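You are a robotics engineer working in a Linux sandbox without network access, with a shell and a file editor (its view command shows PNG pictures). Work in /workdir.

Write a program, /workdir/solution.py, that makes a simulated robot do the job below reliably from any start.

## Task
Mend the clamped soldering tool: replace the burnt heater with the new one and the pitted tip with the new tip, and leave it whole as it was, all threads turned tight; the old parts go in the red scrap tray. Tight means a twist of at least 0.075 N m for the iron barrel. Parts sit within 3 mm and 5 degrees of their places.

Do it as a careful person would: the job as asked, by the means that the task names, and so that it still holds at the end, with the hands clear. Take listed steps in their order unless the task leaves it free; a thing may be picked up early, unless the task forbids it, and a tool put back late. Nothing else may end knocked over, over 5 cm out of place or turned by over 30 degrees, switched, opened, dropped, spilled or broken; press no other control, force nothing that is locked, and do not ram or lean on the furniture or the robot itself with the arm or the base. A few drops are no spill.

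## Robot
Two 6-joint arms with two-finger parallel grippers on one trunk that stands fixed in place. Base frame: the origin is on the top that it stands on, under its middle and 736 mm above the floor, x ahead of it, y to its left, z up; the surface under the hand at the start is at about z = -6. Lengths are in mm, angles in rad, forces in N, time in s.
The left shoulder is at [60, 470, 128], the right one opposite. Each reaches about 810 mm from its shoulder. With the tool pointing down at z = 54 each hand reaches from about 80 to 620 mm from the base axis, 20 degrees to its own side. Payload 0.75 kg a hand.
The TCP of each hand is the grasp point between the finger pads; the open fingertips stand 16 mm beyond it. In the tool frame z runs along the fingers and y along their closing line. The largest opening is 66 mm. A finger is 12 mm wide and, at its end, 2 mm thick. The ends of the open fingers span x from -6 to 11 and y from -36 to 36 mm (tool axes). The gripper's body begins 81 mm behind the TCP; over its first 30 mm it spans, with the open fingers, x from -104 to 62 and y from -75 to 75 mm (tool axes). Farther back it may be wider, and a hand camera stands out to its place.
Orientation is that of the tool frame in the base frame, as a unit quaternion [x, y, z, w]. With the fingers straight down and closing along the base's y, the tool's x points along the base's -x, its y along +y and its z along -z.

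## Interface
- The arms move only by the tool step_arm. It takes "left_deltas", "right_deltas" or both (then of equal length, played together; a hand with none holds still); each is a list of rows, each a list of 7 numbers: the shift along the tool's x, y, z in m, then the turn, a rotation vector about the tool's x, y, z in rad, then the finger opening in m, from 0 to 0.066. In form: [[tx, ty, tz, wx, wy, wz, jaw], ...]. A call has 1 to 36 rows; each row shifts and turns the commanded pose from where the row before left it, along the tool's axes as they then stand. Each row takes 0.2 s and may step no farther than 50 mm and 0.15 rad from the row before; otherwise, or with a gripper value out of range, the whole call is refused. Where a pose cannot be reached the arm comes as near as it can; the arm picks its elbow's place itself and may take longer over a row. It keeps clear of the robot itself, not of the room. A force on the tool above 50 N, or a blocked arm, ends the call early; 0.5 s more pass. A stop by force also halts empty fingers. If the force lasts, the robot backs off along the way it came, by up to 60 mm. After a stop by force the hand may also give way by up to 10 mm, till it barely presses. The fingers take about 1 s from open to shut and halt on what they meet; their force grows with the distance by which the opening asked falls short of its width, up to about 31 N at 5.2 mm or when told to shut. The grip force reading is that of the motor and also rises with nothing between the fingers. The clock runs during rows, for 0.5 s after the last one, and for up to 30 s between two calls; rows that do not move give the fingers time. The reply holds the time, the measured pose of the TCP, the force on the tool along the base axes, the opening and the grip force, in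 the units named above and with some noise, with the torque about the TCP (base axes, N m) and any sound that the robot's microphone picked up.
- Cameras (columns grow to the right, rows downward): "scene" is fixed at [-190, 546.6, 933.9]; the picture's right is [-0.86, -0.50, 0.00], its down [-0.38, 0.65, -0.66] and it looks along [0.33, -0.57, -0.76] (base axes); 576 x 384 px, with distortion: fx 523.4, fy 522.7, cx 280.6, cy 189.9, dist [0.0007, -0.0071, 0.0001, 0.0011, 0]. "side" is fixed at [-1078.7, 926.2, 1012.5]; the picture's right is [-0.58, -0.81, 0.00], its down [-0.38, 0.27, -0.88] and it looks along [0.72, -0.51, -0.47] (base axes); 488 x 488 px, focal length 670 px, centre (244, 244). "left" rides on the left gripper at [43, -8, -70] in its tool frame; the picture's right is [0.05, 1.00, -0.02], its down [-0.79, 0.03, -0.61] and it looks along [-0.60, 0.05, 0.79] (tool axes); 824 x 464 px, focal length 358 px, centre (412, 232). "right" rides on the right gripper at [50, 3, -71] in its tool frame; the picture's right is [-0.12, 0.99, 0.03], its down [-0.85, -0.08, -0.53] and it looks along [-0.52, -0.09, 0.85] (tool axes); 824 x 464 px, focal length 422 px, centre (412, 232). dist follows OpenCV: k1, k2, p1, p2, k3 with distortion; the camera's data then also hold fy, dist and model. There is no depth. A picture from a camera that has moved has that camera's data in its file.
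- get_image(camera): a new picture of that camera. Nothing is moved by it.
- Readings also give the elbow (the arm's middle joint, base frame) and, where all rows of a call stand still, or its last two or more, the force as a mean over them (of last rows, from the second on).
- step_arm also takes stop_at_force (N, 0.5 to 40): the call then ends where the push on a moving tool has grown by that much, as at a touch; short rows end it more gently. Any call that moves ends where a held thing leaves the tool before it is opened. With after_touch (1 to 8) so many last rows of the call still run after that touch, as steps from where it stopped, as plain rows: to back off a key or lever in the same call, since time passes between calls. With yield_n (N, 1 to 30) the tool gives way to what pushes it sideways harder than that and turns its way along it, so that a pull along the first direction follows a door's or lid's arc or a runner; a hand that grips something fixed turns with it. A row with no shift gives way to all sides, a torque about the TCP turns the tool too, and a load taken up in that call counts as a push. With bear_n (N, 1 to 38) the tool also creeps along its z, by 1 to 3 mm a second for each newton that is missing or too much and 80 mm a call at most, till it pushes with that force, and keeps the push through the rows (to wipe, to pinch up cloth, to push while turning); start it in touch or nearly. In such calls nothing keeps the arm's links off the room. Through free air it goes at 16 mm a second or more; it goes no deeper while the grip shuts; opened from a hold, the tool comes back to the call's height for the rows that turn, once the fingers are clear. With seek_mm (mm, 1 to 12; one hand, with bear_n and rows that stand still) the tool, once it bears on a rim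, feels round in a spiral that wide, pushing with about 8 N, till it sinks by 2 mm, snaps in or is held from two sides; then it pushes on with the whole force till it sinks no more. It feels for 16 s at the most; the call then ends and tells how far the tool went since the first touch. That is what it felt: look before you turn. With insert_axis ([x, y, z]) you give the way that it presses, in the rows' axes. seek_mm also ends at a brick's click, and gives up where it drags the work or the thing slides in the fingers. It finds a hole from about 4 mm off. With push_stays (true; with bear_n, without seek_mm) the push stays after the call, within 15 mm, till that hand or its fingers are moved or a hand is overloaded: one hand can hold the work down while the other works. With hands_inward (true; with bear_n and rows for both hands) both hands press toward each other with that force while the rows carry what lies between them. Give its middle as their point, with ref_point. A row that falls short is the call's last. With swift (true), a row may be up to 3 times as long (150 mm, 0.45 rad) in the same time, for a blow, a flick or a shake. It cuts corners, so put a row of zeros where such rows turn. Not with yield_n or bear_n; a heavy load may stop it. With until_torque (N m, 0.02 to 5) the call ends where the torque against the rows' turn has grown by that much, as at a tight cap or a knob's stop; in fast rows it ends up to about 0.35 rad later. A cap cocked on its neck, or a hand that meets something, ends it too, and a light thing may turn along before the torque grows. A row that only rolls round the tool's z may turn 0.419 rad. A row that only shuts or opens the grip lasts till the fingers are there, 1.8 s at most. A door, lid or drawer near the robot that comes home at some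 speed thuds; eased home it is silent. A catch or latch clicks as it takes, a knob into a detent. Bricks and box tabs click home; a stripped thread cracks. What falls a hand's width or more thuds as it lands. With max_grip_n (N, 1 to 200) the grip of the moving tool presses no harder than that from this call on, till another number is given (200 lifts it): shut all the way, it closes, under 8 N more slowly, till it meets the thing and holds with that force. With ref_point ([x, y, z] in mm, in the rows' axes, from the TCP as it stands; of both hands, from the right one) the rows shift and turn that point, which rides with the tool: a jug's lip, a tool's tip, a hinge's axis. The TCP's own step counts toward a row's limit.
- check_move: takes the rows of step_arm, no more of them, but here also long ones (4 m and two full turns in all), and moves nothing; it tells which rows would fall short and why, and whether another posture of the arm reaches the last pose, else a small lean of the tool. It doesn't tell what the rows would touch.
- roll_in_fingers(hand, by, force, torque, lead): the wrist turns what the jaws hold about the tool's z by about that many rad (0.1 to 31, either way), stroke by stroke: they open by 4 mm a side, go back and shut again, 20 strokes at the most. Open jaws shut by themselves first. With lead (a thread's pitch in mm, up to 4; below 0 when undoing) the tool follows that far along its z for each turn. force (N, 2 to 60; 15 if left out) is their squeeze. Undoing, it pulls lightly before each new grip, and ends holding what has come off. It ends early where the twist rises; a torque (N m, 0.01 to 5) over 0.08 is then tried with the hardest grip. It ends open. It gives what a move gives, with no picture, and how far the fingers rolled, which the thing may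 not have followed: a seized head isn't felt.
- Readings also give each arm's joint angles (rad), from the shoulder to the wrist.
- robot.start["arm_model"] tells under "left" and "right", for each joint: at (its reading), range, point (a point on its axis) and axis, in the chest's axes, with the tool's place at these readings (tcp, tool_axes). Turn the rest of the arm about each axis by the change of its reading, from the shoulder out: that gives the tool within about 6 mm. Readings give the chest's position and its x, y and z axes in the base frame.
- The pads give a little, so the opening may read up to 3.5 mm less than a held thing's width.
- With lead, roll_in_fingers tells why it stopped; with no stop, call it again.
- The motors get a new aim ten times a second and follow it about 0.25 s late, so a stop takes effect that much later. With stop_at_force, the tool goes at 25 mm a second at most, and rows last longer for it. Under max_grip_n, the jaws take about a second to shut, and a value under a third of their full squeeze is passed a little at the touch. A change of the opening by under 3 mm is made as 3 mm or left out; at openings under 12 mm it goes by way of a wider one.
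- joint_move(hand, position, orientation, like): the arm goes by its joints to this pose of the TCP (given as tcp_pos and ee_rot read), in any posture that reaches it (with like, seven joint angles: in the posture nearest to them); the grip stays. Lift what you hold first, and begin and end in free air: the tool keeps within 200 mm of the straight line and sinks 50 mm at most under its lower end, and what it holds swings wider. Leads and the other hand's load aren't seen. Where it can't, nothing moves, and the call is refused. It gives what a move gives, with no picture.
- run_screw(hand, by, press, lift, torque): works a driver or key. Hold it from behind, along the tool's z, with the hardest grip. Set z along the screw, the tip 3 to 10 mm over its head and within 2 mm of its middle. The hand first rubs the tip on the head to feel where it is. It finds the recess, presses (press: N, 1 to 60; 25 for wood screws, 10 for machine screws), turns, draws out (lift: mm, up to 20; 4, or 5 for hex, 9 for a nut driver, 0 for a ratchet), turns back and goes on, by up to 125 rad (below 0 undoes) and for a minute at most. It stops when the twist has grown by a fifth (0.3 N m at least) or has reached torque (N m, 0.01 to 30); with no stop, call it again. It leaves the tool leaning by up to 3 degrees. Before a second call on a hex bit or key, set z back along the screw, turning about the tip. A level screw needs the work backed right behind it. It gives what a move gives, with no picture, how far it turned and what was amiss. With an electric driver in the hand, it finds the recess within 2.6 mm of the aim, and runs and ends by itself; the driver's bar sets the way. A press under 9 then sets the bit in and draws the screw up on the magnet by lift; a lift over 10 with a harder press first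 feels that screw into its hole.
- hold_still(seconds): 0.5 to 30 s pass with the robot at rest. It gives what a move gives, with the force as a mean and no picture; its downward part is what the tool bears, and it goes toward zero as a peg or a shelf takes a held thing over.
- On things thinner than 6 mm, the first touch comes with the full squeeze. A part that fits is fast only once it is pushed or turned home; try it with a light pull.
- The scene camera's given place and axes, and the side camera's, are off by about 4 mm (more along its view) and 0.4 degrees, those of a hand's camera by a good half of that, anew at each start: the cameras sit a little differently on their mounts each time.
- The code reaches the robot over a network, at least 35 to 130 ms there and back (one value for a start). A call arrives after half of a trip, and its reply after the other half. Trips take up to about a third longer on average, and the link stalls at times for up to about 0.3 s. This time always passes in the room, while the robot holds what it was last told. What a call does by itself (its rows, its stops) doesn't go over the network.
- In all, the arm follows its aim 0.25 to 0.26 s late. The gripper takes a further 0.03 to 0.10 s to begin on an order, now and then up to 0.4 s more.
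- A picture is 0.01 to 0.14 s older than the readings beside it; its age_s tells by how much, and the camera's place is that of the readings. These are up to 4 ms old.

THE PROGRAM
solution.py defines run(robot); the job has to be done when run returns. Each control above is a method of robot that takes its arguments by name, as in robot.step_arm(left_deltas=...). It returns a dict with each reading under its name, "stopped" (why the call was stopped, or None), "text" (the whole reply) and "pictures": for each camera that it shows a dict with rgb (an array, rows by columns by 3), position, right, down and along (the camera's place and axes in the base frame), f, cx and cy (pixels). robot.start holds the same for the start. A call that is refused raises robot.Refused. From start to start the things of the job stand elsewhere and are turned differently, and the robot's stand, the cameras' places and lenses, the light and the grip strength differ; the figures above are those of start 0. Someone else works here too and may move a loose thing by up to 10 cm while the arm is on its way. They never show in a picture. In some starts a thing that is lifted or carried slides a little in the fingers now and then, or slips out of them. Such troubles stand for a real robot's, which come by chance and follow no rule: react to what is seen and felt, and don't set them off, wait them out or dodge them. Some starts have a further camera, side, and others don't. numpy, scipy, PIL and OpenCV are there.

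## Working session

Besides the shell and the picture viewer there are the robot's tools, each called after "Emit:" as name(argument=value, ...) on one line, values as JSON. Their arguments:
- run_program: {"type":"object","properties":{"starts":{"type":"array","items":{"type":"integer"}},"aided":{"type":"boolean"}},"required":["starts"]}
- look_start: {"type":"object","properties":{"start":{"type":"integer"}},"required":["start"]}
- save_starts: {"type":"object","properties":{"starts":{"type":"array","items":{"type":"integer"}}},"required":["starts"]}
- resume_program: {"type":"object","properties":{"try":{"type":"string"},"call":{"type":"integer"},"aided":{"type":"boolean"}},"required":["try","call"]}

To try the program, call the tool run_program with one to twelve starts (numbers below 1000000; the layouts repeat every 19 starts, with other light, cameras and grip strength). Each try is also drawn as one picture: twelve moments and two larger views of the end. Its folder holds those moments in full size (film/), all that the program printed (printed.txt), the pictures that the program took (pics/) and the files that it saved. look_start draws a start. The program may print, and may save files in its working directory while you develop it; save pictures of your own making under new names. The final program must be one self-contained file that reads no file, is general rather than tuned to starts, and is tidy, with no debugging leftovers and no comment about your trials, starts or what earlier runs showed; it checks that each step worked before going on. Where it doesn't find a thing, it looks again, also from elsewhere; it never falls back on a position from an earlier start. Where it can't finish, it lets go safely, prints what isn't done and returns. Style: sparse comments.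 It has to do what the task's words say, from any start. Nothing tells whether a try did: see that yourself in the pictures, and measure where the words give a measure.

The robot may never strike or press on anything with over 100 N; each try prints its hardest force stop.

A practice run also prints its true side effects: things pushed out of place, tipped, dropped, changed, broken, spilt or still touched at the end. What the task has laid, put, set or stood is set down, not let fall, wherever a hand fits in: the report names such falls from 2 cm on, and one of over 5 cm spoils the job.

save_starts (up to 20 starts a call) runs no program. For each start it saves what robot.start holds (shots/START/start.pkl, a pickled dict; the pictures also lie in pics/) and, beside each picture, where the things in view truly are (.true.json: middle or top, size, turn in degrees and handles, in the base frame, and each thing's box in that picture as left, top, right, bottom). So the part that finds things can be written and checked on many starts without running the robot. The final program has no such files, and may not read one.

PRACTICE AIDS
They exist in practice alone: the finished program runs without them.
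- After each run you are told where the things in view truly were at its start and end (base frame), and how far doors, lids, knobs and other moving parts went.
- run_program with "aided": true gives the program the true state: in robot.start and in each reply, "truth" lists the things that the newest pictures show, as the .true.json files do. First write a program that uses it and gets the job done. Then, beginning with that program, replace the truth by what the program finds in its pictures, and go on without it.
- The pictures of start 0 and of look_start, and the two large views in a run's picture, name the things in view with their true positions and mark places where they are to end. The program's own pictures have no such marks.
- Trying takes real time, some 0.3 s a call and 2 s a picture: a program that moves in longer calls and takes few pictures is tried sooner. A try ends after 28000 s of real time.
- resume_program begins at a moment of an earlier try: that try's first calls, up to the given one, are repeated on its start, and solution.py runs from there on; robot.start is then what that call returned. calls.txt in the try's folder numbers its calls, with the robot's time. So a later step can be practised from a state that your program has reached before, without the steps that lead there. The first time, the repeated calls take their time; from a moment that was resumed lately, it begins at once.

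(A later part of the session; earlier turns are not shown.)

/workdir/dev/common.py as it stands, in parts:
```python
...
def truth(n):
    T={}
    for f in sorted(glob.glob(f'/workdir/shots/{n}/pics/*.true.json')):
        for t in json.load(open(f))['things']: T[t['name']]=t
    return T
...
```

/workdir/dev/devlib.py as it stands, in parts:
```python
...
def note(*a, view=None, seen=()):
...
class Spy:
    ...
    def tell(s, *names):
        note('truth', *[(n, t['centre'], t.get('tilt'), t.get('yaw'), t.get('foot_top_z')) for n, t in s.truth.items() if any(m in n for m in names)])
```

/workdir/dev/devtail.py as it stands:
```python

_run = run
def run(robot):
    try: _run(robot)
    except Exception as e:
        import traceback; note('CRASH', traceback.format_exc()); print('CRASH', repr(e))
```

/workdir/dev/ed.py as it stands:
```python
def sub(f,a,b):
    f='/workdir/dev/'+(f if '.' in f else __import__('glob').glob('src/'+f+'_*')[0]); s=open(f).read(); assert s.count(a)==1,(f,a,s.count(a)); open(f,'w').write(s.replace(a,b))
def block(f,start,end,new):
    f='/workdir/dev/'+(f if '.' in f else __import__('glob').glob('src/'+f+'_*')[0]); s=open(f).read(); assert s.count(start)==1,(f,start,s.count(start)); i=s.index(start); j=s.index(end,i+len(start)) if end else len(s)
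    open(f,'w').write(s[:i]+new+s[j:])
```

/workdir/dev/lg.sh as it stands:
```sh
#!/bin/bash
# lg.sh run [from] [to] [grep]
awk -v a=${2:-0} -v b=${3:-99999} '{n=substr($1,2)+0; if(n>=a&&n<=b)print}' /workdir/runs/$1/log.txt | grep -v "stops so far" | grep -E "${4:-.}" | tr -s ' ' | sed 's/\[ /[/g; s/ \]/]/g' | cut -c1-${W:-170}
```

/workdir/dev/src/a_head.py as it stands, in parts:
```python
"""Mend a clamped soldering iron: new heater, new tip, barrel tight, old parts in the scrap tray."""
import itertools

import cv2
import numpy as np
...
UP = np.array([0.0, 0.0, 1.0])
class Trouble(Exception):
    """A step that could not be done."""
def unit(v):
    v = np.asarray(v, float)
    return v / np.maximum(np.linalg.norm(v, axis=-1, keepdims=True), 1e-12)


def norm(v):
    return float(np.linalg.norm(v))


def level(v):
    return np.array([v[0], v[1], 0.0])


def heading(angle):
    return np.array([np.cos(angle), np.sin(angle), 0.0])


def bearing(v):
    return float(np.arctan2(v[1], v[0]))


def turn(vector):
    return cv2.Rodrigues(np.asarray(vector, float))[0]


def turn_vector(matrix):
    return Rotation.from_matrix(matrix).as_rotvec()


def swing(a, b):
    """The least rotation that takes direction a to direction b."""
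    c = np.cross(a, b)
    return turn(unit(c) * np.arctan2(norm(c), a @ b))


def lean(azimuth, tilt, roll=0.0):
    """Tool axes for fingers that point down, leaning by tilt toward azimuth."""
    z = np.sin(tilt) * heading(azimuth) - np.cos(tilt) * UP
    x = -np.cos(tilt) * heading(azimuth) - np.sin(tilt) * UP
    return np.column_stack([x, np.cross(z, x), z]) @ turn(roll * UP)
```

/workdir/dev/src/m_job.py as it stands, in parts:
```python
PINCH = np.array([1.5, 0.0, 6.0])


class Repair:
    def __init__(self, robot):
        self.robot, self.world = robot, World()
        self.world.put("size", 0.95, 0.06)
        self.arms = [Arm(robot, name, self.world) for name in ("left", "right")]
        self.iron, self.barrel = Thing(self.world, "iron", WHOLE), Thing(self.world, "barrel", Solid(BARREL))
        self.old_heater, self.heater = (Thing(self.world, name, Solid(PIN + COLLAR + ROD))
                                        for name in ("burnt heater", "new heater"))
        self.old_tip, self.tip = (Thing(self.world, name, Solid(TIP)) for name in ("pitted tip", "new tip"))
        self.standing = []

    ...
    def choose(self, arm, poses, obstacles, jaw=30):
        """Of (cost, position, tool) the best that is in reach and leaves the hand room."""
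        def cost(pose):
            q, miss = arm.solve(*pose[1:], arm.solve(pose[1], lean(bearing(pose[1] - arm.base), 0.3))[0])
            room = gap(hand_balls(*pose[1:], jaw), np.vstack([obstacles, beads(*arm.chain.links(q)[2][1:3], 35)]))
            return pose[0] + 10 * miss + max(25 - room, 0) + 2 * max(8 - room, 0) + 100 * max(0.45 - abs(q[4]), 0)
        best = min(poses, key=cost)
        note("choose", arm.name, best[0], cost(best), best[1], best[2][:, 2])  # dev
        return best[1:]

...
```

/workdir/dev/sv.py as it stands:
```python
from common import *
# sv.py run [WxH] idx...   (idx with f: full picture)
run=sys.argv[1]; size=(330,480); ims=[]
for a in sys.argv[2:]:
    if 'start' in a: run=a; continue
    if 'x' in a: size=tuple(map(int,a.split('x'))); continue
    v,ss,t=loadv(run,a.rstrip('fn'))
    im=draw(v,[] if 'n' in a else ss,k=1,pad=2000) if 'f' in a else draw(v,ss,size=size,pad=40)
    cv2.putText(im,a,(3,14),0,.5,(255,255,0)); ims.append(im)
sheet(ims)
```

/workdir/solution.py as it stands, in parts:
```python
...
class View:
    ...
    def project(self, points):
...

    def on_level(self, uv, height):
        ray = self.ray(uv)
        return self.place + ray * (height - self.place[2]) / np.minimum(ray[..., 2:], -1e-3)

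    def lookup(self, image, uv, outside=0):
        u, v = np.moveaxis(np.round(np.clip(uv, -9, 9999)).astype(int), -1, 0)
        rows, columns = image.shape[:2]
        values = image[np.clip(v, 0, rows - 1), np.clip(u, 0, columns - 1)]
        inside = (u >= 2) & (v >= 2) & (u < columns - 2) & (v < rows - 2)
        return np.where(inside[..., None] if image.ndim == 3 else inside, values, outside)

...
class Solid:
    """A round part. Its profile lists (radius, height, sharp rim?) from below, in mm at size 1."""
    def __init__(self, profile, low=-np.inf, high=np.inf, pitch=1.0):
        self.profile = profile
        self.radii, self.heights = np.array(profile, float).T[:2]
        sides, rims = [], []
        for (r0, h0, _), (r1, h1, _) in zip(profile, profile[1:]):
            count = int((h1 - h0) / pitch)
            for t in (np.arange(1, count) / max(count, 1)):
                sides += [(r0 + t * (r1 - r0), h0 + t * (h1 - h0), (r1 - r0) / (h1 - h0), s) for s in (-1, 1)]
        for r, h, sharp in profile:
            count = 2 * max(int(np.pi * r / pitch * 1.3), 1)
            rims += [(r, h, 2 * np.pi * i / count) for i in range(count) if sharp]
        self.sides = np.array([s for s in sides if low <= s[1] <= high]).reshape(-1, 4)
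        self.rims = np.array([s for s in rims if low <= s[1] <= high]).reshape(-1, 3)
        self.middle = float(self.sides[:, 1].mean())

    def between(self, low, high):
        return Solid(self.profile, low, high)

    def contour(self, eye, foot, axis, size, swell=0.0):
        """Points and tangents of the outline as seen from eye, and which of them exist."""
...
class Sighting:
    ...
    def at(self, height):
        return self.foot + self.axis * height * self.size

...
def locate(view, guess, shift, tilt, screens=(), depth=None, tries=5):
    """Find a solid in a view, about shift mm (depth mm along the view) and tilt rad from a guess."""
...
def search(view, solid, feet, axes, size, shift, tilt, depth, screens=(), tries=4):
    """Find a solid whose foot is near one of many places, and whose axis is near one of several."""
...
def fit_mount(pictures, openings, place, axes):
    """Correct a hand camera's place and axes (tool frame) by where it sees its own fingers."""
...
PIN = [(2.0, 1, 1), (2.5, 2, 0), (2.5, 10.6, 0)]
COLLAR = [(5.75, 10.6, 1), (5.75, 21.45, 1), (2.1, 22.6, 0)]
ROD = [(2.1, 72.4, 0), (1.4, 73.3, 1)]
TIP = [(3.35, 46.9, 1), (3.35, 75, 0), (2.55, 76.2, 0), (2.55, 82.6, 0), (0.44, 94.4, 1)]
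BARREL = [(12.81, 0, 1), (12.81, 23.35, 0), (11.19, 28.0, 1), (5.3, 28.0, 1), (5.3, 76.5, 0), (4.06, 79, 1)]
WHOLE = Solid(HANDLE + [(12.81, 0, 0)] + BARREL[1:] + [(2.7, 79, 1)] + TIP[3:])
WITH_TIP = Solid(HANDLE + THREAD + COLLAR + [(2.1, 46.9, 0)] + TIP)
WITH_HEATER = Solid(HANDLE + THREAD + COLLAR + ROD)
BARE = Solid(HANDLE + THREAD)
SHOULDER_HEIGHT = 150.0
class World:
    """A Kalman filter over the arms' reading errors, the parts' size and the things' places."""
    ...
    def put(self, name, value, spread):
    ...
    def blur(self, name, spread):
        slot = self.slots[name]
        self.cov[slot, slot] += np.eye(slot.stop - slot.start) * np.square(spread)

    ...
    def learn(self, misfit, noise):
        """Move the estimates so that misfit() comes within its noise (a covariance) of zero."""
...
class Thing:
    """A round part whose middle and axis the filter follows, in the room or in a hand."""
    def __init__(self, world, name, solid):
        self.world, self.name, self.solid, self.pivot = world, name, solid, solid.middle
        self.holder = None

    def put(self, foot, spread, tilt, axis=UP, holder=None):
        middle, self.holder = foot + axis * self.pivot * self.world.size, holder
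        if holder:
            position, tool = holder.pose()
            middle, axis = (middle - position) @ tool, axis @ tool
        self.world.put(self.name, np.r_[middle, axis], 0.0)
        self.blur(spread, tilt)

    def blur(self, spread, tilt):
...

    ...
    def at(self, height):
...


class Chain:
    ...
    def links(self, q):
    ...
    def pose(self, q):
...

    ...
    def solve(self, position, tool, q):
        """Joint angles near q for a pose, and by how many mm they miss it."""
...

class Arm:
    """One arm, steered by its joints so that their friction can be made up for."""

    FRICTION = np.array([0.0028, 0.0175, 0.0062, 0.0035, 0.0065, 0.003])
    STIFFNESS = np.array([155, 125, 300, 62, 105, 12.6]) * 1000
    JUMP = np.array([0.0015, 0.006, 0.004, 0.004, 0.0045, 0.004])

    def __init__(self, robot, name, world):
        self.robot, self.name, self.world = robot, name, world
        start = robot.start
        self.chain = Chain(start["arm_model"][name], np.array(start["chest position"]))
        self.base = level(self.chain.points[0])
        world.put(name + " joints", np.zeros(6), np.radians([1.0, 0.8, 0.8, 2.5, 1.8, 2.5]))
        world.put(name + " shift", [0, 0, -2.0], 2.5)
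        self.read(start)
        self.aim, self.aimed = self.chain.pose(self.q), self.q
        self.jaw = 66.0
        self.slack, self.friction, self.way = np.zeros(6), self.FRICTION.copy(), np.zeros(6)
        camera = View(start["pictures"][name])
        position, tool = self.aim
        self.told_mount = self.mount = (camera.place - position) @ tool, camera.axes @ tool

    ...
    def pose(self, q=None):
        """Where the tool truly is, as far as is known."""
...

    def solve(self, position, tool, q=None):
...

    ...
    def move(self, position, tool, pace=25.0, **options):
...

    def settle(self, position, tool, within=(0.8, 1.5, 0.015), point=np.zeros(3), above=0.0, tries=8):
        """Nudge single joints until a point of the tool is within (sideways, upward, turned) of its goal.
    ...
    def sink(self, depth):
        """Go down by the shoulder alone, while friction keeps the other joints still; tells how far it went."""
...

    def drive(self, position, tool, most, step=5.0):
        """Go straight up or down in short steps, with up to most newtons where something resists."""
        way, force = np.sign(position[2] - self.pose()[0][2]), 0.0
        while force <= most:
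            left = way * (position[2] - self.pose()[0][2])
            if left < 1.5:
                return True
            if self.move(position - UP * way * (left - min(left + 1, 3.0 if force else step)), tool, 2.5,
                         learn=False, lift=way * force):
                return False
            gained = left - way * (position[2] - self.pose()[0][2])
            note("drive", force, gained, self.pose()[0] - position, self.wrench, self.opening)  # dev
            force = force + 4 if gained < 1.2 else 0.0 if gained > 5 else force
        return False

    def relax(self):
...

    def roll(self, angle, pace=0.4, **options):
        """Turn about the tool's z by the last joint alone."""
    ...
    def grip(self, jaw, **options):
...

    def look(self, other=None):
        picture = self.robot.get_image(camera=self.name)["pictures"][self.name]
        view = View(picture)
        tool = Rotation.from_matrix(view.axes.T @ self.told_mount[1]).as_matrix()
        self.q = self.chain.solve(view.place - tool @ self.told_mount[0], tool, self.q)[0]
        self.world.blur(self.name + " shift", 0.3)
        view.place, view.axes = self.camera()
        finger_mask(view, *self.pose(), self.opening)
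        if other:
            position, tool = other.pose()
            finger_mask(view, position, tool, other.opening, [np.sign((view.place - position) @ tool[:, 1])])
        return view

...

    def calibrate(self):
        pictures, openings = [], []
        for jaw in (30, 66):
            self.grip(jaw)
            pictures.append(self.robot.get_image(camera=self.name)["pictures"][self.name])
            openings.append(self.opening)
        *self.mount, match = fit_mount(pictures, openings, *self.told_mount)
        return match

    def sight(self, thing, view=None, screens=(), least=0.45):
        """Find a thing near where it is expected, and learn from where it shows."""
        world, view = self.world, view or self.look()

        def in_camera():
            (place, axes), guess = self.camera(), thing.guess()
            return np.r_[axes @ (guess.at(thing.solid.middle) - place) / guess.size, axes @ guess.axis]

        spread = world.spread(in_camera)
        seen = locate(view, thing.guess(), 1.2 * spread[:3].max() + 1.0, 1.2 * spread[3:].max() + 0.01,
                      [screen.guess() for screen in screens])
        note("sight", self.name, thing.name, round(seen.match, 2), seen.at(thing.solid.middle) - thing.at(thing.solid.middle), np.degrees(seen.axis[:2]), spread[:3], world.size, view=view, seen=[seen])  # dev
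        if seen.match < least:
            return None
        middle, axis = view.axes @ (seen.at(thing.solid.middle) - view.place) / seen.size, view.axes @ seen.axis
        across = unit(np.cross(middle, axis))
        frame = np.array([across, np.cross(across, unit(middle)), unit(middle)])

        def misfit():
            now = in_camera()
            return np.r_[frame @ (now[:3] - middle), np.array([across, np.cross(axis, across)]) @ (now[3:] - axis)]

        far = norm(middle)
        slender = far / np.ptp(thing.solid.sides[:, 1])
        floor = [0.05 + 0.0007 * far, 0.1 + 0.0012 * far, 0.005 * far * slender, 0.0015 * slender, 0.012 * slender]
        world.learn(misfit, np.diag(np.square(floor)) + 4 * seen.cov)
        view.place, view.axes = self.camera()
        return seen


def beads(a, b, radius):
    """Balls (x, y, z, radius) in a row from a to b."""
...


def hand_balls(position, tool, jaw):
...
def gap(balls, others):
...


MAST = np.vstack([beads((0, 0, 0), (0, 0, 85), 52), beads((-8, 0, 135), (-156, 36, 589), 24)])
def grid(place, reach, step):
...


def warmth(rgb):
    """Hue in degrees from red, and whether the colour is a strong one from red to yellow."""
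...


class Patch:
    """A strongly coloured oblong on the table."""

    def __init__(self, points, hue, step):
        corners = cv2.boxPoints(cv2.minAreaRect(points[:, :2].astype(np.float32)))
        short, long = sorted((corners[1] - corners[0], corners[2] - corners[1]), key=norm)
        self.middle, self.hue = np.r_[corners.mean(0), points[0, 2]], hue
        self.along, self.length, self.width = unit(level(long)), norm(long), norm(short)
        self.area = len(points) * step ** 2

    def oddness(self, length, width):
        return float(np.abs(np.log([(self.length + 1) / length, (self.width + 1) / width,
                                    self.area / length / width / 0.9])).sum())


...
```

View /workdir/dev/m0.png

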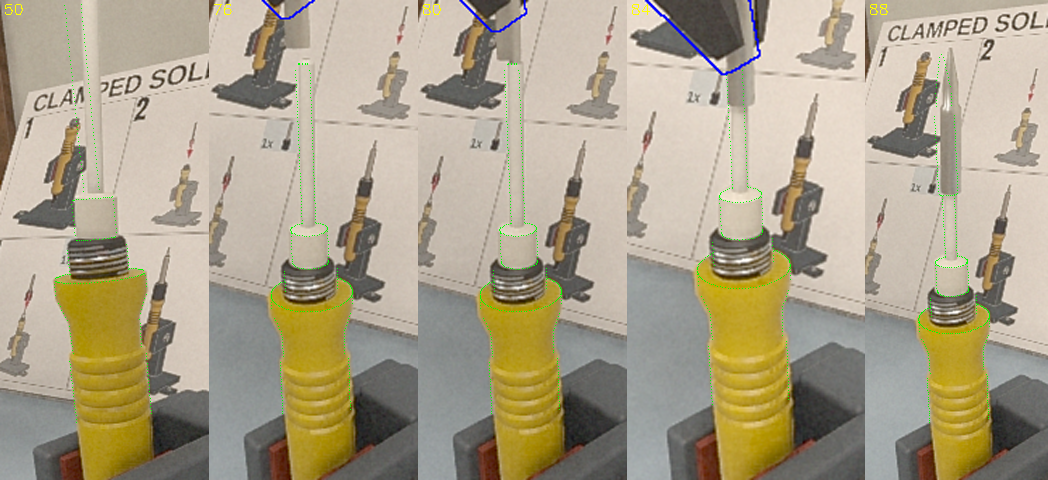

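```bash
cd /workdir/dev; cp -r src src_ctx2; rm src/m_job.py
cat > src/m_bench.py <<'E'
class Bench:
    """The two arms and what they know of the room."""

    def __init__(self, robot):
        self.world = World()
        self.robot = robot  # dev
        self.world.put("size", 0.95, 0.06)
        self.arms = [Arm(robot, name, self.world) for name in ("left", "right")]
        self.iron, self.barrel = Thing(self.world, "iron", WHOLE), Thing(self.world, "barrel", Solid(BARREL))
        self.old_heater, self.heater = (Thing(self.world, name, HEATER) for name in ("burnt heater", "new heater"))
        self.old_tip, self.tip = (Thing(self.world, name, Solid(TIP)) for name in ("pitted tip", "new tip"))
        self.stack, self.standing, self.charts = [self.iron], [], {}

    @property
    def table(self):
        return self.iron.at(-SHOULDER_HEIGHT)[2]

    def nearest(self, place):
        return min(self.arms, key=lambda arm: norm(level(place) - arm.base))

    def other(self, arm):
        return self.arms[arm is self.arms[0]]

    def facing(self, arm):
        return bearing(self.iron.at(0) - arm.base)

    def home(self, arm, toward=None):
        way = level(self.iron.at(0) if toward is None else toward) - arm.base
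        arm.move(arm.base + unit(way) * min(250.0, norm(way) - 180) + UP * 320, lean(bearing(way), 0.3), 35)

    def obstacles(self, arm, but=()):
        balls = [MAST, beads(arm.base, arm.base + UP * 150, 75), beads(self.iron.at(-150), self.iron.at(-100), 70)]
        for thing in self.stack + self.standing:
            if thing not in but:
                balls.append(beads(thing.at(thing.low), thing.at(thing.high), thing.solid.radii.max()))
        return np.vstack(balls)

    def choose(self, arm, poses, obstacles, jaw=30):
        """Of (cost, position, tool) the best that is in reach and leaves the hand room."""
        def cost(pose):
            q, miss = arm.solve(*pose[1:], arm.solve(pose[1], lean(bearing(pose[1] - arm.base), 0.3))[0])
            room = gap(hand_balls(*pose[1:], jaw), np.vstack([obstacles, beads(*arm.chain.links(q)[2][1:3], 35)]))
            return pose[0] + 10 * miss + max(25 - room, 0) + 2 * max(8 - room, 0) + 100 * max(0.45 - abs(q[4]), 0)
        best = min(poses, key=cost)
        note("choose", arm.name, best[0], cost(best), best[1], best[2][:, 2])  # dev
        return best[1:]

    def stance(self, arm, place, tilt, but=(), jaw=30, side=0.0):
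        azimuth = bearing(place - arm.base)
        poses = [(8 * abs(by - side), place, lean(azimuth + by, tilt)) for by in np.arange(-7, 8) * 0.2]
        return self.choose(arm, poses, self.obstacles(arm, but), jaw)[1]

    def observe(self, eye, things):
        """Take one picture and sight all these things in it; gives those that were found."""
        worker = self.other(eye)
        view = eye.look(worker if norm(worker.pose()[0] - things[0].at(0)) < 180 else None)
        return [thing for thing in things if eye.sight(thing, view, [t for t in things if t is not thing])]

    def gaze(self, arm, place, side):
        """A picture of a place from about 200 mm."""
        azimuth = bearing(place - arm.base)
        tools = [(10 * abs(by - side) - 20 * tilt, lean(azimuth + by, tilt))
                 for by in np.arange(-6, 7) * 0.2 for tilt in (0.0, -0.15, -0.3)]
        arm.move(*self.choose(arm, [(cost, place - tool @ (-101, 0, 76), tool) for cost, tool in tools],
                              self.obstacles(arm), arm.jaw))
        return arm.look()

    def find_iron(self):
        for arm in self.arms:
            position, tool = arm.pose()
            arm.move(level(position) + UP * max(position[2], 350), tool)
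        for ahead in (60, 200, -60, 130):
            found = []
            for arm in self.arms:
                self.home(arm, (self.arms[0].base + self.arms[1].base) / 2 + (ahead, 0, 0))
            for arm in self.arms:
                arm.calibrate()
                view = arm.look()
                feet = grid(arm.base + UP * 0.92 * SHOULDER_HEIGHT, 630, 3).reshape(-1, 3)
                feet = feet[view.lookup(warmth(view.smooth)[1], view.project(feet - UP * 20), False)]
                found.append(search(view, WHOLE, feet, view.uprights(0.07), self.world.size, 5, 0.03, 15))
            best = max(found, key=lambda seen: seen.match)
            note("iron", [(s.match, s.foot) for s in found], [arm.mount_match for arm in self.arms])  # dev
            self.iron.put(best.foot, 20, 0.002)
            if min(best.match, *(arm.mount_match for arm in self.arms)) > 0.5:
                if all([arm.sight(self.iron) for arm in self.arms]):
                    break
        else:
            raise Trouble("the iron is not to be seen")
        for arm in self.arms:
            for azimuth in self.facing(arm) + np.array([-0.35, 0.35]):
                arm.move(self.iron.at(115) - heading(azimuth) * 75, lean(azimuth, 0.4))
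                arm.sight(self.iron)
            self.home(arm)
            arm.sight(self.iron)

    def scan(self, arm, reach=230):
        """Chart the table round an arm."""
        views = []
        for by in (1.2, 0.6, -0.6, 0):
            azimuth = self.facing(arm) + by * np.sign(arm.base[1])
            arm.move(arm.base + heading(azimuth) * reach + UP * 330, lean(azimuth, -0.15), 35)
            views.append(arm.look())
            note("sweep", arm.name, self.table, view=views[-1])  # dev
        self.charts[arm] = Chart(views, arm.base + UP * (self.table + 10), 600, 3)
        self.home(arm)

    def find_patch(self, kind, afresh):
        for reach in (230, 260, 200):
            found = []
            for arm in self.arms:
                if afresh or arm not in self.charts:
                    self.scan(arm, reach)
                found += [patch for patch in self.charts[arm].patches(kind)
                          if norm(level(patch.middle - self.iron.at(0))) < 520]
            note("patches", kind.name, [(p.middle, p.oddness) for p in found])  # dev
            if found:
                return min(found, key=lambda patch: patch.oddness)
            afresh = True
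        raise Trouble(f"the {kind.name} is not to be seen")

    def find_upright(self, thing, views, place, reach, others=()):
        """Find a standing thing whose visible foot is near a place, by what all the views agree on."""
        size, screens = self.world.size, [other.guess() for other in others]
        feet = grid(place, reach, 1.5).reshape(-1, 3)
        for screen in screens:
            feet = feet[np.linalg.norm((feet - screen.foot)[:, :2], axis=1) > 18]
        feet = feet - UP * thing.solid.lowest * size
        found = []
        for view in views:
            seen = search(view, thing.solid, feet, view.uprights(0.04), size, 2, 0.02, 6, screens, 6)
            matches = sorted(locate(other, seen, 3, 0.02, screens, tries=2).match for other in views)
            found.append((np.mean(matches[-2:]) + 0.2 * matches[0], seen.at(thing.pivot)))
            note("upright", thing.name, np.array(matches), seen.foot, view=view, seen=[seen])  # dev
        merit, middle = max(found, key=lambda entry: entry[0])
        thing.put(middle - UP * thing.pivot * size, 4, 0.01)
        self.standing = [t for t in self.standing if t is not thing] + [thing] * int(merit > 0.55)
        return thing in self.standing

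    def find_spares(self, parts, attempt):
        """Find the spares on their block; gives the arm that is to take the first of them."""
        block = self.find_patch(BLOCK, attempt > 0)
        arm, top = self.nearest(block.middle), level(block.middle) + UP * (self.table + BLOCK.top * self.world.size)
        arm.jaw = 66.0
        views = [self.gaze(arm, top + UP * 15, side + 0.2 * attempt) for side in (-0.6, 0.6, 0)]
        found = []
        for part in parts:
            if self.find_upright(part, views, top, 80, found):
                found.append(part)
        return arm, parts[0] in found

    def free_spot(self, arm):
        """Bare table in easy reach, away from the work."""
        self.scan(arm)
        chart = self.charts[arm]
        reach = np.linalg.norm((chart.points - arm.base)[..., :2], axis=2)
        room = chart.room((reach > 200) & (reach < 400))
        merit = np.minimum(room, 110) - 0.05 * abs(reach - 280) - np.maximum(abs(reach - 290) - 70, 0)
        best = np.unravel_index(merit.argmax(), merit.shape)
        note("spot", chart.points[best], room[best])  # dev
        if room[best] < 35:
            raise Trouble("there is no room to stand the barrel")
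        return level(chart.points[best]) + UP * self.table


E
cat > src/n_job.py <<'E'
class Repair(Bench):
    def seat(self, part, rise=0.5):
        """Expect a part in its place on the iron, where it can lean a little."""
        part.put(self.iron.at(0), 30, 0.03)
        self.world.learn(lambda: part.at(7) - self.iron.at(7), np.diag([0.3, 0.3, rise]) ** 2)
        if part not in self.stack:
            self.stack.append(part)

    def rise(self, part):
        return float((part.at(0) - self.iron.at(0))[2])

    def approach(self, arm, things, height, tool, jaw, backs=(90, 35)):
        """Bring the open fingers round the last of these things, looking on the way."""
        part = things[-1]
        arm.jaw = 66.0
        for back in backs:
            arm.move(part.at(height) - tool @ (PINCH + UP * back), tool)
            if part not in self.observe(arm, things):
                return False
            arm.jaw = jaw
        arm.move(part.at(height) - tool @ PINCH, tool, 8)
        self.observe(arm, things)
        arm.settle(part.at(height), tool, point=PINCH)
        return True

    def back_off(self, arm, jaw, back=70):
        position, tool = arm.pose()
        arm.release(jaw)
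        arm.move(position - tool[:, 2] * back, tool, 12)

    def seize(self, arm, part):
        """Grip a part; tells whether the opening fits it."""
        guess = part.guess()
        arm.grip(0)
        note("seize", part.name, arm.opening, arm.wrench)  # dev
        position, tool = arm.pose()
        height = (position + tool @ PINCH - guess.foot) @ guess.axis / guess.size
        width = 2 * guess.size * np.interp(height - 5, part.solid.heights, part.solid.radii)
        if not max(width - 3.5, 1) < arm.opening < width + 1.5:
            return False
        part.put(guess.foot, 0.7, 0.015, guess.axis, arm)
        return True

    def draw_out(self, arm, part, length, clear):
        position, tool = arm.pose()
        if not arm.drive(position + UP * length, tool, 32) or arm.opening < 1:
            return False
        arm.load, part.solid = part, Solid(part.solid.profile)
        self.stack, self.standing = ([t for t in things if t is not part] for things in (self.stack, self.standing))
        arm.move(position + UP * clear, tool, 10)
        self.check_hold(arm)
        return True

    def check_hold(self, arm):
        """See how the load lies in the fingers now."""
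        view = arm.look()
        for spread, tilt, least in ((0.5, 0.015, 0.6), (4, 0.12, 0.45)):
            arm.load.blur((spread, 0.2, spread), (tilt, 0.005, tilt))
            if arm.sight(arm.load, view, least=least):
                return True
        return False

    def watch(self, arm, worker, height):
        """Put a hand where its camera sees the iron level, and from another side than the worker's."""
        place, facing = self.iron.at(height), worker[0][1][:, 1]
        poses = [(0.2 * back - 12 * abs(heading(self.facing(arm) + by) @ facing) + 4 * abs(by),
                  place - heading(self.facing(arm) + by) * back, lean(self.facing(arm) + by, 0.8))
                 for by in (-0.4, -0.2, 0, 0.2, 0.4) for back in (80, 110, 140, 170)]
        hands = [hand_balls(*pose, 30) + (0, 0, 0, 8) for pose in worker]
        arm.jaw = 66.0
        arm.move(*self.choose(arm, poses, np.vstack([self.obstacles(arm)] + hands), 66))
        self.observe(arm, self.stack)

    def carry(self, arm, end, tool, pace=20):
        """Bring the load's lower end to a place, with the load upright."""
        tool = arm.upright(tool)
        arm.move(end - tool @ arm.held_point(arm.load.low), tool, pace)

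    def survey(self, arm):
        """Sight the iron and the load with both hands' cameras."""
        part = arm.load
        self.check_hold(arm)
        seen = [self.observe(eye, self.stack + [part]) for eye in (self.other(arm), arm)]
        note("offset", part.at(part.low) - self.iron.at(0), np.degrees(part.guess().axis[:2]), [len(s) for s in seen])  # dev

    def align(self, arm, mouth, tool, within):
        part = arm.load
        for _ in range(5):
            self.survey(arm)
            before = part.at(part.low)
            done = arm.settle(self.stack[-1].at(mouth), arm.upright(tool), (within, 2.5, 0.03),
                              arm.held_point(part.low), 4.5)
            if done and norm(part.at(part.low) - before) < 1.5:
                return

    def strokes(self, arm):
        """The rolls between which the hand can turn the barrel clear of the mast."""
        def room(middle):
            return min(gap(hand_balls(self.iron.at(28), lean(self.facing(arm), 0, middle + by), 40), MAST)
                       for by in np.linspace(-1.5, 1.5, 16))
        return max(np.arange(-11, 12) / 10, key=lambda middle: min(room(middle), 25) - abs(middle))

    def unscrew(self):
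        arm, barrel = self.nearest(self.iron.at(0)), self.barrel
        spot = self.free_spot(arm)
        tool = lean(self.facing(arm), 0, self.strokes(arm))
        if not self.approach(arm, [self.iron], 22, tool, 50, (110, 70, 30)):
            raise Trouble("lost sight of the iron")
        place = self.iron.at(22)
        arm.jaw = 40.0
        arm.roll(1.5)
        for stroke in range(16):
            arm.grip(0)
            arm.roll(-3.0)
            position, axes = arm.pose()
            if stroke >= 4 and arm.drive(position + UP * 5, axes, 4, 3):
                break
            arm.relax()
            arm.grip(40)
            arm.roll(3.0)
            arm.settle(place + UP * 0.7 * min(stroke + 1, 6), tool @ turn(UP * 1.5), (1.2, 3, 0.02), PINCH)
        else:
            raise Trouble("the barrel does not come off")
        arm.roll(1.5)
        barrel.put(self.iron.at(9), 2.0, 0.02, holder=arm)
        arm.load = barrel
        arm.move(self.iron.at(60) - tool @ PINCH, tool, 4)
        arm.move(self.iron.at(126) - tool @ PINCH, tool, 5)
        self.iron.solid = BARE
        self.seat(self.old_heater)
        self.seat(self.old_tip)
        self.check_hold(arm)
        arm.move(arm.pose()[0] - heading(self.facing(arm)) * 50 + UP * 10, tool)
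        self.home(arm)
        self.park(arm, spot)

    def park(self, arm, spot):
        barrel = self.barrel
        tool = self.stance(arm, spot + UP * 30, 0.0)
        self.carry(arm, spot + UP * 90, tool, 30)
        self.check_hold(arm)
        self.carry(arm, spot + UP * 12, tool, 12)
        position, tool = arm.pose()
        arm.drive(position - UP * 30, tool, 0, 3)
        barrel.put(barrel.at(0), 2.0, 0.002)
        self.standing.append(barrel)
        self.back_off(arm, 55, 95)
        arm.sight(barrel)
        self.home(arm)

    def pull(self, arm, part, height, length):
        for side in (0, 0.4, -0.4, 0):
            tool = self.stance(arm, part.at(height), 0.9, self.stack, side=side)
            if self.approach(arm, self.stack, height, tool, 40) and self.seize(arm, part):
                if self.draw_out(arm, part, length, 50):
                    return self.home(arm)
            self.back_off(arm, 40)
            self.seat(part, 3)
        raise Trouble(f"the {part.name} does not come out")

    def over_tray(self, arm, along):
        for afresh in (False, True, True):
            tray = self.find_patch(TRAY, afresh)
            for _ in range(4):
                spot = level(tray.middle + tray.along * along) + UP * (self.table + TRAY.top)
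                tool = self.stance(arm, spot + UP * 20, -0.25)
                arm.move(spot + UP * 130, tool, 30)
                view = arm.look()
                patches = Chart([view], spot + UP * 10, 240, 3).patches(TRAY)
                note("tray", [(p.middle, p.oddness) for p in patches], view=view)  # dev
                if not patches:
                    break
                before, tray = tray, min(patches, key=lambda patch: patch.oddness)
                if norm(level(tray.middle - before.middle)) < 15:
                    return level(tray.middle + tray.along * along) + UP * spot[2], tool
            self.home(arm)
        raise Trouble("the scrap tray is not to be seen")

    def scrap(self, part, height, length, along):
        arm = self.nearest(self.find_patch(TRAY, False).middle)
        self.pull(arm, part, height, length)
        spot, tool = self.over_tray(arm, along)
        self.check_hold(arm)
        middle = tool @ arm.held_point((part.low + part.high) / 2)
        lowest = min((tool @ point)[2] for point in (arm.held_point(part.low), arm.held_point(part.high), UP * 14))
        position = spot - level(middle) - UP * lowest
        arm.move(position + UP * 45, tool, 20)
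        arm.move(position + UP * 12, tool, 10)
        arm.drive(position - UP * 10, tool, 0, 3)
        self.back_off(arm, 18, 100)
        note("laid", view=arm.look())  # dev
        self.home(arm)

    def fetch(self, parts, height, length):
        part = parts[0]
        for attempt in range(4):
            arm, found = self.find_spares(parts, attempt)
            if found:
                tool = self.stance(arm, part.at(height), 0.5, [part], side=(0, 0.5, -0.5, 0)[attempt])
                if self.approach(arm, [t for t in parts[::-1] if t in self.standing], height, tool, 30):
                    if self.seize(arm, part) and self.draw_out(arm, part, length, 80):
                        self.home(arm)
                        return arm
                self.back_off(arm, 30)
            self.home(arm)
        raise Trouble(f"the {part.name} could not be taken")

    def insert(self, arm, mouth, tool, within, most):
        """Lower the load into or over the top of what stands on the iron; tells whether it went home."""
        part, seat = arm.load, self.stack[-1]
        self.carry(arm, seat.at(mouth) + UP * 11, tool, 10)
        self.align(arm, mouth, tool, within)
        for _ in range(3):
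            depth = (part.at(part.low) - seat.at(mouth - 5))[2]
            if depth < 2 or arm.sink(depth) < 1:
                break
        self.survey(arm)
        if norm(level(part.at(mouth) - seat.at(mouth))) > 3 or norm(level(part.at(part.low) - seat.at(mouth))) > 1.8:
            return False
        position, tool = arm.pose()
        if self.rise(part) > 15:
            arm.drive(position - UP * 8, tool, most)
        tool = arm.upright(tool)
        arm.drive(self.iron.at(part.low - 1) - tool @ arm.held_point(part.low), tool, most)
        self.survey(arm)
        return self.rise(part) < 2

    def fit(self, parts, height, length, mouth, most):
        part, arm = parts[0], self.fetch(parts, height, length)
        lift = mouth - part.low
        tool = self.stance(arm, self.iron.at(height + lift), 0.5, self.stack, jaw=10)
        self.watch(self.other(arm), [(self.iron.at(height + h), tool) for h in (0, lift + 20)], mouth)
        self.carry(arm, self.iron.at(mouth + 25) - 40 * unit(level(tool[:, 2])), tool)
        self.survey(arm)
        for _ in range(5):
            if self.insert(arm, mouth, tool, 0.55, most):
                break
            position, axes = arm.pose()
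            arm.drive(position + UP * (lift + 8 - self.rise(part)), axes, 32)
        else:
            raise Trouble(f"the {part.name} does not go in")
        arm.relax()
        arm.settle(self.iron.at(height), arm.upright(tool), (1.0, 4, 0.04), arm.held_point(height), tries=4)
        self.seat(part, 2)
        self.back_off(arm, 30)
        seen = [self.observe(eye, self.stack) for eye in self.arms]
        note("fitted", self.rise(part), np.degrees(part.guess().axis[:2]), [len(s) for s in seen]); self.robot.tell("new")  # dev
        self.home(arm)
        self.home(self.other(arm))

    def screw(self):
        part = self.barrel
        arm = self.nearest(part.at(0))
        tool = self.stance(arm, part.at(22), 0.0, [part], jaw=50)
        if not (self.approach(arm, [part], 22, tool, 50, (110, 70, 30)) and self.seize(arm, part)):
            raise Trouble("the barrel could not be taken")
        self.draw_out(arm, part, 0, 100)
        self.home(arm)
        tool = lean(self.facing(arm), 0, self.strokes(arm))
        poses = [(self.iron.at(h), tool) for h in (80, 130)]
        self.watch(self.other(arm), poses + [(self.iron.at(28), tool @ turn(UP * by)) for by in (-1.5, 0, 1.5)], 70)
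        self.carry(arm, self.tip.at(108) - 45 * heading(self.facing(arm)), tool)
        self.survey(arm)
        self.carry(arm, self.tip.at(104), tool, 10)
        self.survey(arm)
        self.carry(arm, self.tip.at(94) - UP * 19, tool, 8)
        self.align(arm, 66, tool, 0.9)
        upright = arm.upright(tool)
        arm.drive(self.tip.at(45) - upright @ arm.held_point(0), upright, 4, 10)
        arm.drive(self.iron.at(0) - upright @ arm.held_point(0), upright, 4, 10)
        self.survey(arm)
        arm.roll(1.5)
        arm.load = None
        self.seat(part, 4)
        for stroke in range(12):
            arm.relax()
            arm.grip(40)
            arm.roll(turn_vector(arm.pose()[1].T @ tool)[2] - 1.5)
            arm.settle(self.iron.at(24), tool @ turn(UP * -1.5), (1.0, 3, 0.02), PINCH)
            arm.grip(0, max_grip_n=14)
            before = arm.q[5]
            stopped = arm.roll(3.0, 0.25, until_torque=0.12)
            note("stroke", stopped, arm.q[5] - before, arm.wrench, (arm.aimed - arm.q)[5] * 12.6, view=self.other(arm).look()); self.robot.tell("barrel")  # dev
            if stopped:
                for _ in range(8):  # dev
                    arm.roll(0.008); note("twist", (arm.aimed - arm.q)[5] * 12.6, arm.q[5] - before, arm.wrench)  # dev
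                break
        arm.grip(50, max_grip_n=200)
        arm.roll(turn_vector(arm.pose()[1].T @ tool)[2])
        arm.move(self.iron.at(125), tool, 10)
        self.seat(part, 4)
        self.observe(self.other(arm), [self.iron, part])
        note("gap", self.rise(part))  # dev
        self.home(arm)
        self.home(self.other(arm))


def run(robot):
    robot = Spy(robot)  # dev
    job = Repair(robot)
    robot.arms = {a.name: a for a in job.arms}  # dev
    steps = [("finding the iron", job.find_iron),
             ("taking off the barrel", job.unscrew),
             ("scrapping the pitted tip", lambda: job.scrap(job.old_tip, 62, 28, 20)),
             ("scrapping the burnt heater", lambda: job.scrap(job.old_heater, 36, 11, -20)),
             ("fitting the new heater", lambda: job.fit([job.heater, job.tip], 45, 11, 10.6, 28)),
             ("fitting the new tip", lambda: job.fit([job.tip], 74, 16, 73.3, 4)),
             ("screwing on the barrel", job.screw)]
    for i, (_, step) in enumerate(steps):
        try:
            step()
            note("STEP", steps[i][0]); robot.tell("")  # dev
        except (Trouble, robot.Refused) as trouble:
            note("TROUBLE", trouble)  # dev
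            print(f"Not done: {', '.join(name for name, _ in steps[i:])} ({trouble}).")
            return
    print("The iron is mended.")
E
python3 - <<'E'
from ed import *
block('d','WITH_TIP =','BARE =','HEATER = Solid(PIN + COLLAR + ROD, low=10.6)\n')
sub('c','''
    def between(self, low, high):
        return Solid(self.profile, low, high)
''','')
sub('c','self.middle = float(self.sides[:, 1].mean())','self.middle, self.lowest = float(self.sides[:, 1].mean()), max(low, self.heights[0])')
sub('e','''        self.holder = None

''','''        self.low, self.high = solid.heights[[0, -1]]
        self.holder = None

''')
sub('b','''    def on_level(self, uv, height):
        ray = self.ray(uv)
        return self.place + ray * (height - self.place[2]) / np.minimum(ray[..., 2:], -1e-3)
''','''    def uprights(self, doubt):
        return [unit(UP + by * self.axes[0]) for by in (-doubt, 0, doubt)]
''')
sub('f','class Arm:','PINCH = np.array([1.5, 0.0, 6.0])\n\n\nclass Arm:')
sub('f','        self.jaw = 66.0\n','        self.jaw, self.load, self.mount_match = 66.0, None, 0.0\n')
block('f','    def calibrate(self):','    def sight(','''    def calibrate(self):
        pictures, openings = [], []
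        for jaw in (30, 66):
            self.grip(jaw)
            pictures.append(self.robot.get_image(camera=self.name)["pictures"][self.name])
            openings.append(self.opening)
        *mount, match = fit_mount(pictures, openings, *self.told_mount)
        if match > self.mount_match:
            self.mount, self.mount_match = mount, match

''')
sub('f','    def look(self, other=None):','''    def release(self, jaw):
        self.load = None
        self.relax()
        self.grip(jaw)

    def held_point(self, height):
        position, tool = self.pose()
        return (self.load.at(height) - position) @ tool

    def upright(self, tool):
        """The tool axes near these with which the load stands upright."""
        return swing(tool @ (self.load.guess().axis @ self.pose()[1]), UP) @ tool

    def look(self, other=None):''')
sub('f','''            force = force + 4 if gained''','''            if way < 0 and "snap" in str(self.reply.get("heard")):
                return True
            force = force + 4 if gained''')
block('g','class Patch:',None,'''Kind = namedtuple("Kind", "name hues length width top")
TRAY = Kind("scrap tray", (-25, 17), 150, 120, 4)
BLOCK = Kind("spares block", (15, 48), 122, 69, 21)


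class Patch:
    """A strongly coloured oblong on the table; oddness tells how unlike its kind it is."""

    def __init__(self, points, step, kind):
        corners = cv2.boxPoints(cv2.minAreaRect(points[:, :2].astype(np.float32)))
        short, long = sorted((corners[1] - corners[0], corners[2] - corners[1]), key=norm)
        self.middle, self.along = np.r_[corners.mean(0), points[0, 2]], unit(level(long))
        self.oddness = float(np.abs(np.log([(norm(long) + 1) / kind.length, (norm(short) + 1) / kind.width,
                                            len(points) * step ** 2 / kind.length / kind.width / 0.9])).sum())


class Chart:
    """A level of the room seen from above, put together from views."""

    def __init__(self, views, place, reach, step):
        self.points, self.step = grid(place, reach, step), step
        self.rgb, best = np.zeros(self.points.shape, np.float32), np.full(self.points.shape[:2], 5.0)
        self.rough = np.zeros(best.shape)
        for view in views:
            uv = view.project(self.points)
            free = np.pad(1 - view.hidden[1:-1, 1:-1], 1)
            margin = view.lookup(cv2.distanceTransform(free, cv2.DIST_L2, 3), uv)
            rgb, better = view.lookup(cv2.blur(view.smooth, (3, 3)), uv), margin > best
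            rough = cv2.morphologyEx(np.log(rgb.mean(2) + 8), cv2.MORPH_GRADIENT, np.ones((3, 3)))
            self.rgb[better], self.rough[better] = rgb[better], rough[better]
            best = np.maximum(best, margin)
        self.seen = best > 5

    def patches(self, kind):
        hue, warm = warmth(self.rgb)
        warm = cv2.morphologyEx(warm.astype(np.uint8), cv2.MORPH_OPEN, np.ones((3, 3)))
        count, labels, stats, _ = cv2.connectedComponentsWithStats(warm)
        patches = [Patch(self.points[labels == i], self.step, kind) for i in range(1, count)
                   if stats[i, 4] * self.step ** 2 > 1500 and kind.hues[0] < np.median(hue[labels == i]) < kind.hues[1]]
        return [patch for patch in patches if patch.oddness < 1.3]

    def room(self, within):
        """How far each point is from anything but bare table."""
        shade = np.log(self.rgb + 8)
        odd = shade - np.median(shade[self.seen & within], 0)
        bare = self.seen & (np.ptp(odd, axis=2) < 0.14) & (np.abs(odd.mean(2)) < 0.5) & (self.rough < 0.14)
        return cv2.distanceTransform(bare.astype(np.uint8), cv2.DIST_L2, 5) * self.step


''')
sub('a','import itertools\n','import itertools\nfrom collections import namedtuple\n')
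E
cat > build.sh <<'E'
#!/bin/bash
# build.sh [extra.py] : dev build;  build.sh final : clean build
cd /workdir/dev
if [ "$1" = final ]; then cat src/[a-y]_*.py | grep -v '# dev$' > ../solution.py
else cat src/a_head.py devlib.py $(ls src/[b-y]_*.py) $1 devtail.py > ../solution.py; fi
python3 -m py_compile ../solution.py
E
python3 - <<'E'
import sys; sys.path.insert(0,'/workdir/dev')
from ed import *
sub('devlib.py',"""note('truth', *[(n, t['centre'], t.get('tilt'), t.get('yaw'), t.get('foot_top_z')) for n, t in s.truth.items() if any(m in n for m in names)])""",
"""note('truth', *['%s %d,%d,%d t%s y%d|' % (n.replace('iron ', '').replace('red scrap ', ''), *t['centre'][:2], t['foot_top_z'][0], t.get('tilt'), t.get('yaw') or 0) for n, t in s.truth.items() if any(m in n for m in names) and 'foot_top_z' in t and 'leaf' not in n and 'plug' not in n]) if s.truth else None""")
E
./build.sh; grep -n "\.ray(" src/*.py
```

```text
(no output)
```

Emit:
run_program(starts=[21], aided=true)

```text
start 21: the program ran to its end; ended at 289 s after 197 calls; force stops 0; side effects: pitted tip is still touched; picture: runs/014_start21/film.png
truly, at the start (base frame, mm): new tip middle [-5.0, 243.0, 45.0], turned 52.0 degrees; new heater middle [-3.0, 288.0, 47.0], turned -114.0 degrees; iron barrel middle [58.0, 51.0, 189.0], turned -91.0 degrees; red scrap tray top [7.0, -169.0, 3.0], turned -91.0 degrees; soldering iron leaflet middle [338.0, 260.0, 123.0], turned -68.0 degrees; loose mains plug middle [254.0, -383.0, 7.0], turned -85.0 degrees
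truly, at the end (base frame, mm): new tip middle [-5.0, 243.0, 45.0], turned 52.0 degrees; new heater middle [-3.0, 288.0, 47.0], turned -114.0 degrees; iron barrel middle [147.0, 207.0, 39.0], turned -90.0 degrees; burnt heater middle [59.0, 51.0, 186.0], turned -91.0 degrees; pitted tip middle [58.0, -212.0, 324.0], turned -110.0 degrees; red scrap tray top [7.0, -169.0, 3.0], turned -91.0 degrees; spares block middle [-23.0, 264.0, 16.0], turned -114.0 degrees; red scrap tray middle [7.0, -169.0, 9.0], turned -91.0 degrees; unplugged cord middle [153.0, -155.0, 4.0]; soldering iron leaflet middle [338.0, 260.0, 123.0], turned -68.0 degrees; loose mains plug middle [254.0, -383.0, 7.0], turned -85.0 degrees
Not done: scrapping the pitted tip, scrapping the burnt heater, fitting the new heater, fitting the new tip, screwing on the barrel (the scrap tray is not to be seen).
```

```bash
cd /workdir/dev; W=200 ./lg.sh 014_start21 0 999 "iron \[|spot|patches|tray|>>|seize|STEP|drive" | head -60; python3 sv.py 014_start21 $(./lg.sh 014_start21 0 999 " tray \[" | grep -o 'v[0-9]*\]' | tr -d 'v]' | head -2 | sed 's/$/f/') || rm m0.png
```

```text
#14 17s iron [(np.float64(0.6919533355535241), array([74.24, 55.54, 151.28])), (np.float64(0.7817241127556711), array([54.35, 35.4 , 160.81]))] [np.float64(0.8954134591499043), np.float64(0.8574241963
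#28 33s STEP finding the iron 
#28 33s truth new tip -5,243,20 t0 y52| new heater -3,288,11 t0 y-114| barrel 58,51,149 t0 y-91| spares block -23,264,-1 t0 y-114| tray 7,-169,-1 t0 y-91| pitted tip 58,51,196 t0 y-91| 
#37 48s spot [144. 202.9 8.7] 98.27 
#84 111s drive 0.0 -0.0 [-0.1 0.1 -5.] [-0.9 3.4 -16.1 -0.32 -0.14 0.02] 24.3 
#85 112s drive 4.0 0.4 [-0.1 0.11 -4.6] [0.2 6. -23.3 -0.2 -0.02 -0.01] 24.3 
#92 122s drive 0.0 0.324 [-0.2 0.09 -4.68] [0.1 7.2 -21.9 -0.3 -0.09 0.01] 24.1 
#93 124s drive 4.0 0.0 [-0.2 0.09 -4.68] [0.5 4.5 -19. 0.02 -0.16 0.05] 24.1 
#100 134s drive 0.0 1.605 [-0.1 -0.27 -3.39] [0.7 0. -5.1 -0.19 0.02 -0.03] 23.9 
#101 135s drive 0.0 1.705 [-0.3 -0.54 -1.69] [0.3 1.1 -4.8 -0.22 0.04 0.01] 23.9 
#102 137s drive 0.0 2.215 [-0.3 -1.01 0.52] [-0.5 2.7 -4.7 -0.22 0.04 -0.04] 23.9 
#112 156s drive 0.0 2.918 [0.11 0.29 27.08] [0.5 -0.6 3. 0.19 0.09 0.04] 23.9 
#113 157s drive 0.0 2.879 [-0.01 -0.26 24.2] [0. -0.8 3.3 0.18 0.01 0.01] 23.9 
#114 158s drive 0.0 2.518 [-0.14 0.23 21.69] [0.2 -0.7 3.4 0.2 0.06 0.06] 23.9 
#115 159s drive 0.0 3.086 [-0.01 0.36 18.6] [0.3 -1. 3. 0.2 0.06 0.] 23.9 
#116 161s drive 0.0 0.308 [0.19 -0.5 18.29] [0.2 -0.8 12. 0.23 0.04 0.06] 23.9 
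#121 168s STEP taking off the barrel 
#121 168s truth new tip -5,243,20 t0 y52| new heater -3,288,11 t0 y-114| barrel 147,207,-1 t0 y-90| spares block -23,264,-1 t0 y-114| tray 7,-169,-1 t0 y-91| pitted tip 59,50,196 t1 y-90| burnt heater
#130 183s patches scrap tray [(array([4.5 , -170.1 , 8.14]), 0.13075137766559897)] 
#141 196s seize pitted tip 5.7 [0.3 -0.5 1. -0.05 0.03 0.04] 
#142 198s drive 0.0 1.998 [0.37 -0.5 -26.] [-1. -2.7 -3.8 0.17 0.01 -0.16] 5.7 
#143 199s drive 0.0 2.512 [0.77 0.32 -23.49] [-0.3 -2.5 -4. 0.08 0.03 -0.05] 5.7 
#144 201s drive 0.0 0.563 [0.6 0.1 -22.93] [0.5 1. -2.6 -0.07 0. 0.05] 5.7 
#145 202s drive 4.0 5.921 [0.34 0.62 -17.01] [1.8 7.7 1.8 -0.24 -0.02 0.13] 5.7 
#146 203s drive 0.0 3.484 [1.03 0.22 -13.52] [-1.8 -2.9 -4.3 0.22 -0.01 -0.15] 5.7 
#147 205s drive 0.0 0.772 [-0.81 -0.41 -12.75] [0. -1.7 -3.8 0.22 -0.07 -0.08] 5.7 
#148 206s drive 4.0 4.829 [0.57 0.23 -7.92] [1.4 5.9 0.2 -0.21 -0.01 0.13] 5.7 
#149 207s drive 4.0 7.771 [0.84 1.23 -0.15] [-1.2 0.2 -6. 0.23 0. -0.09] 5.7 
#152 211s patches scrap tray [(array([4.5 , -170.1 , 8.14]), 0.13075137766559897)] 
#154 214s tray [] [v34]
#173 247s patches scrap tray [(array([4.5 , -170.1 , 8.65]), 0.06669137449867212)] 
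#175 249s tray [] [v43]
#194 283s patches scrap tray [(array([3. , -168.6 , 8.65]), 0.057196211340495455)] 
#196 285s tray [] [v52]
#197 289s TROUBLE the scrap tray is not to be seen 
```

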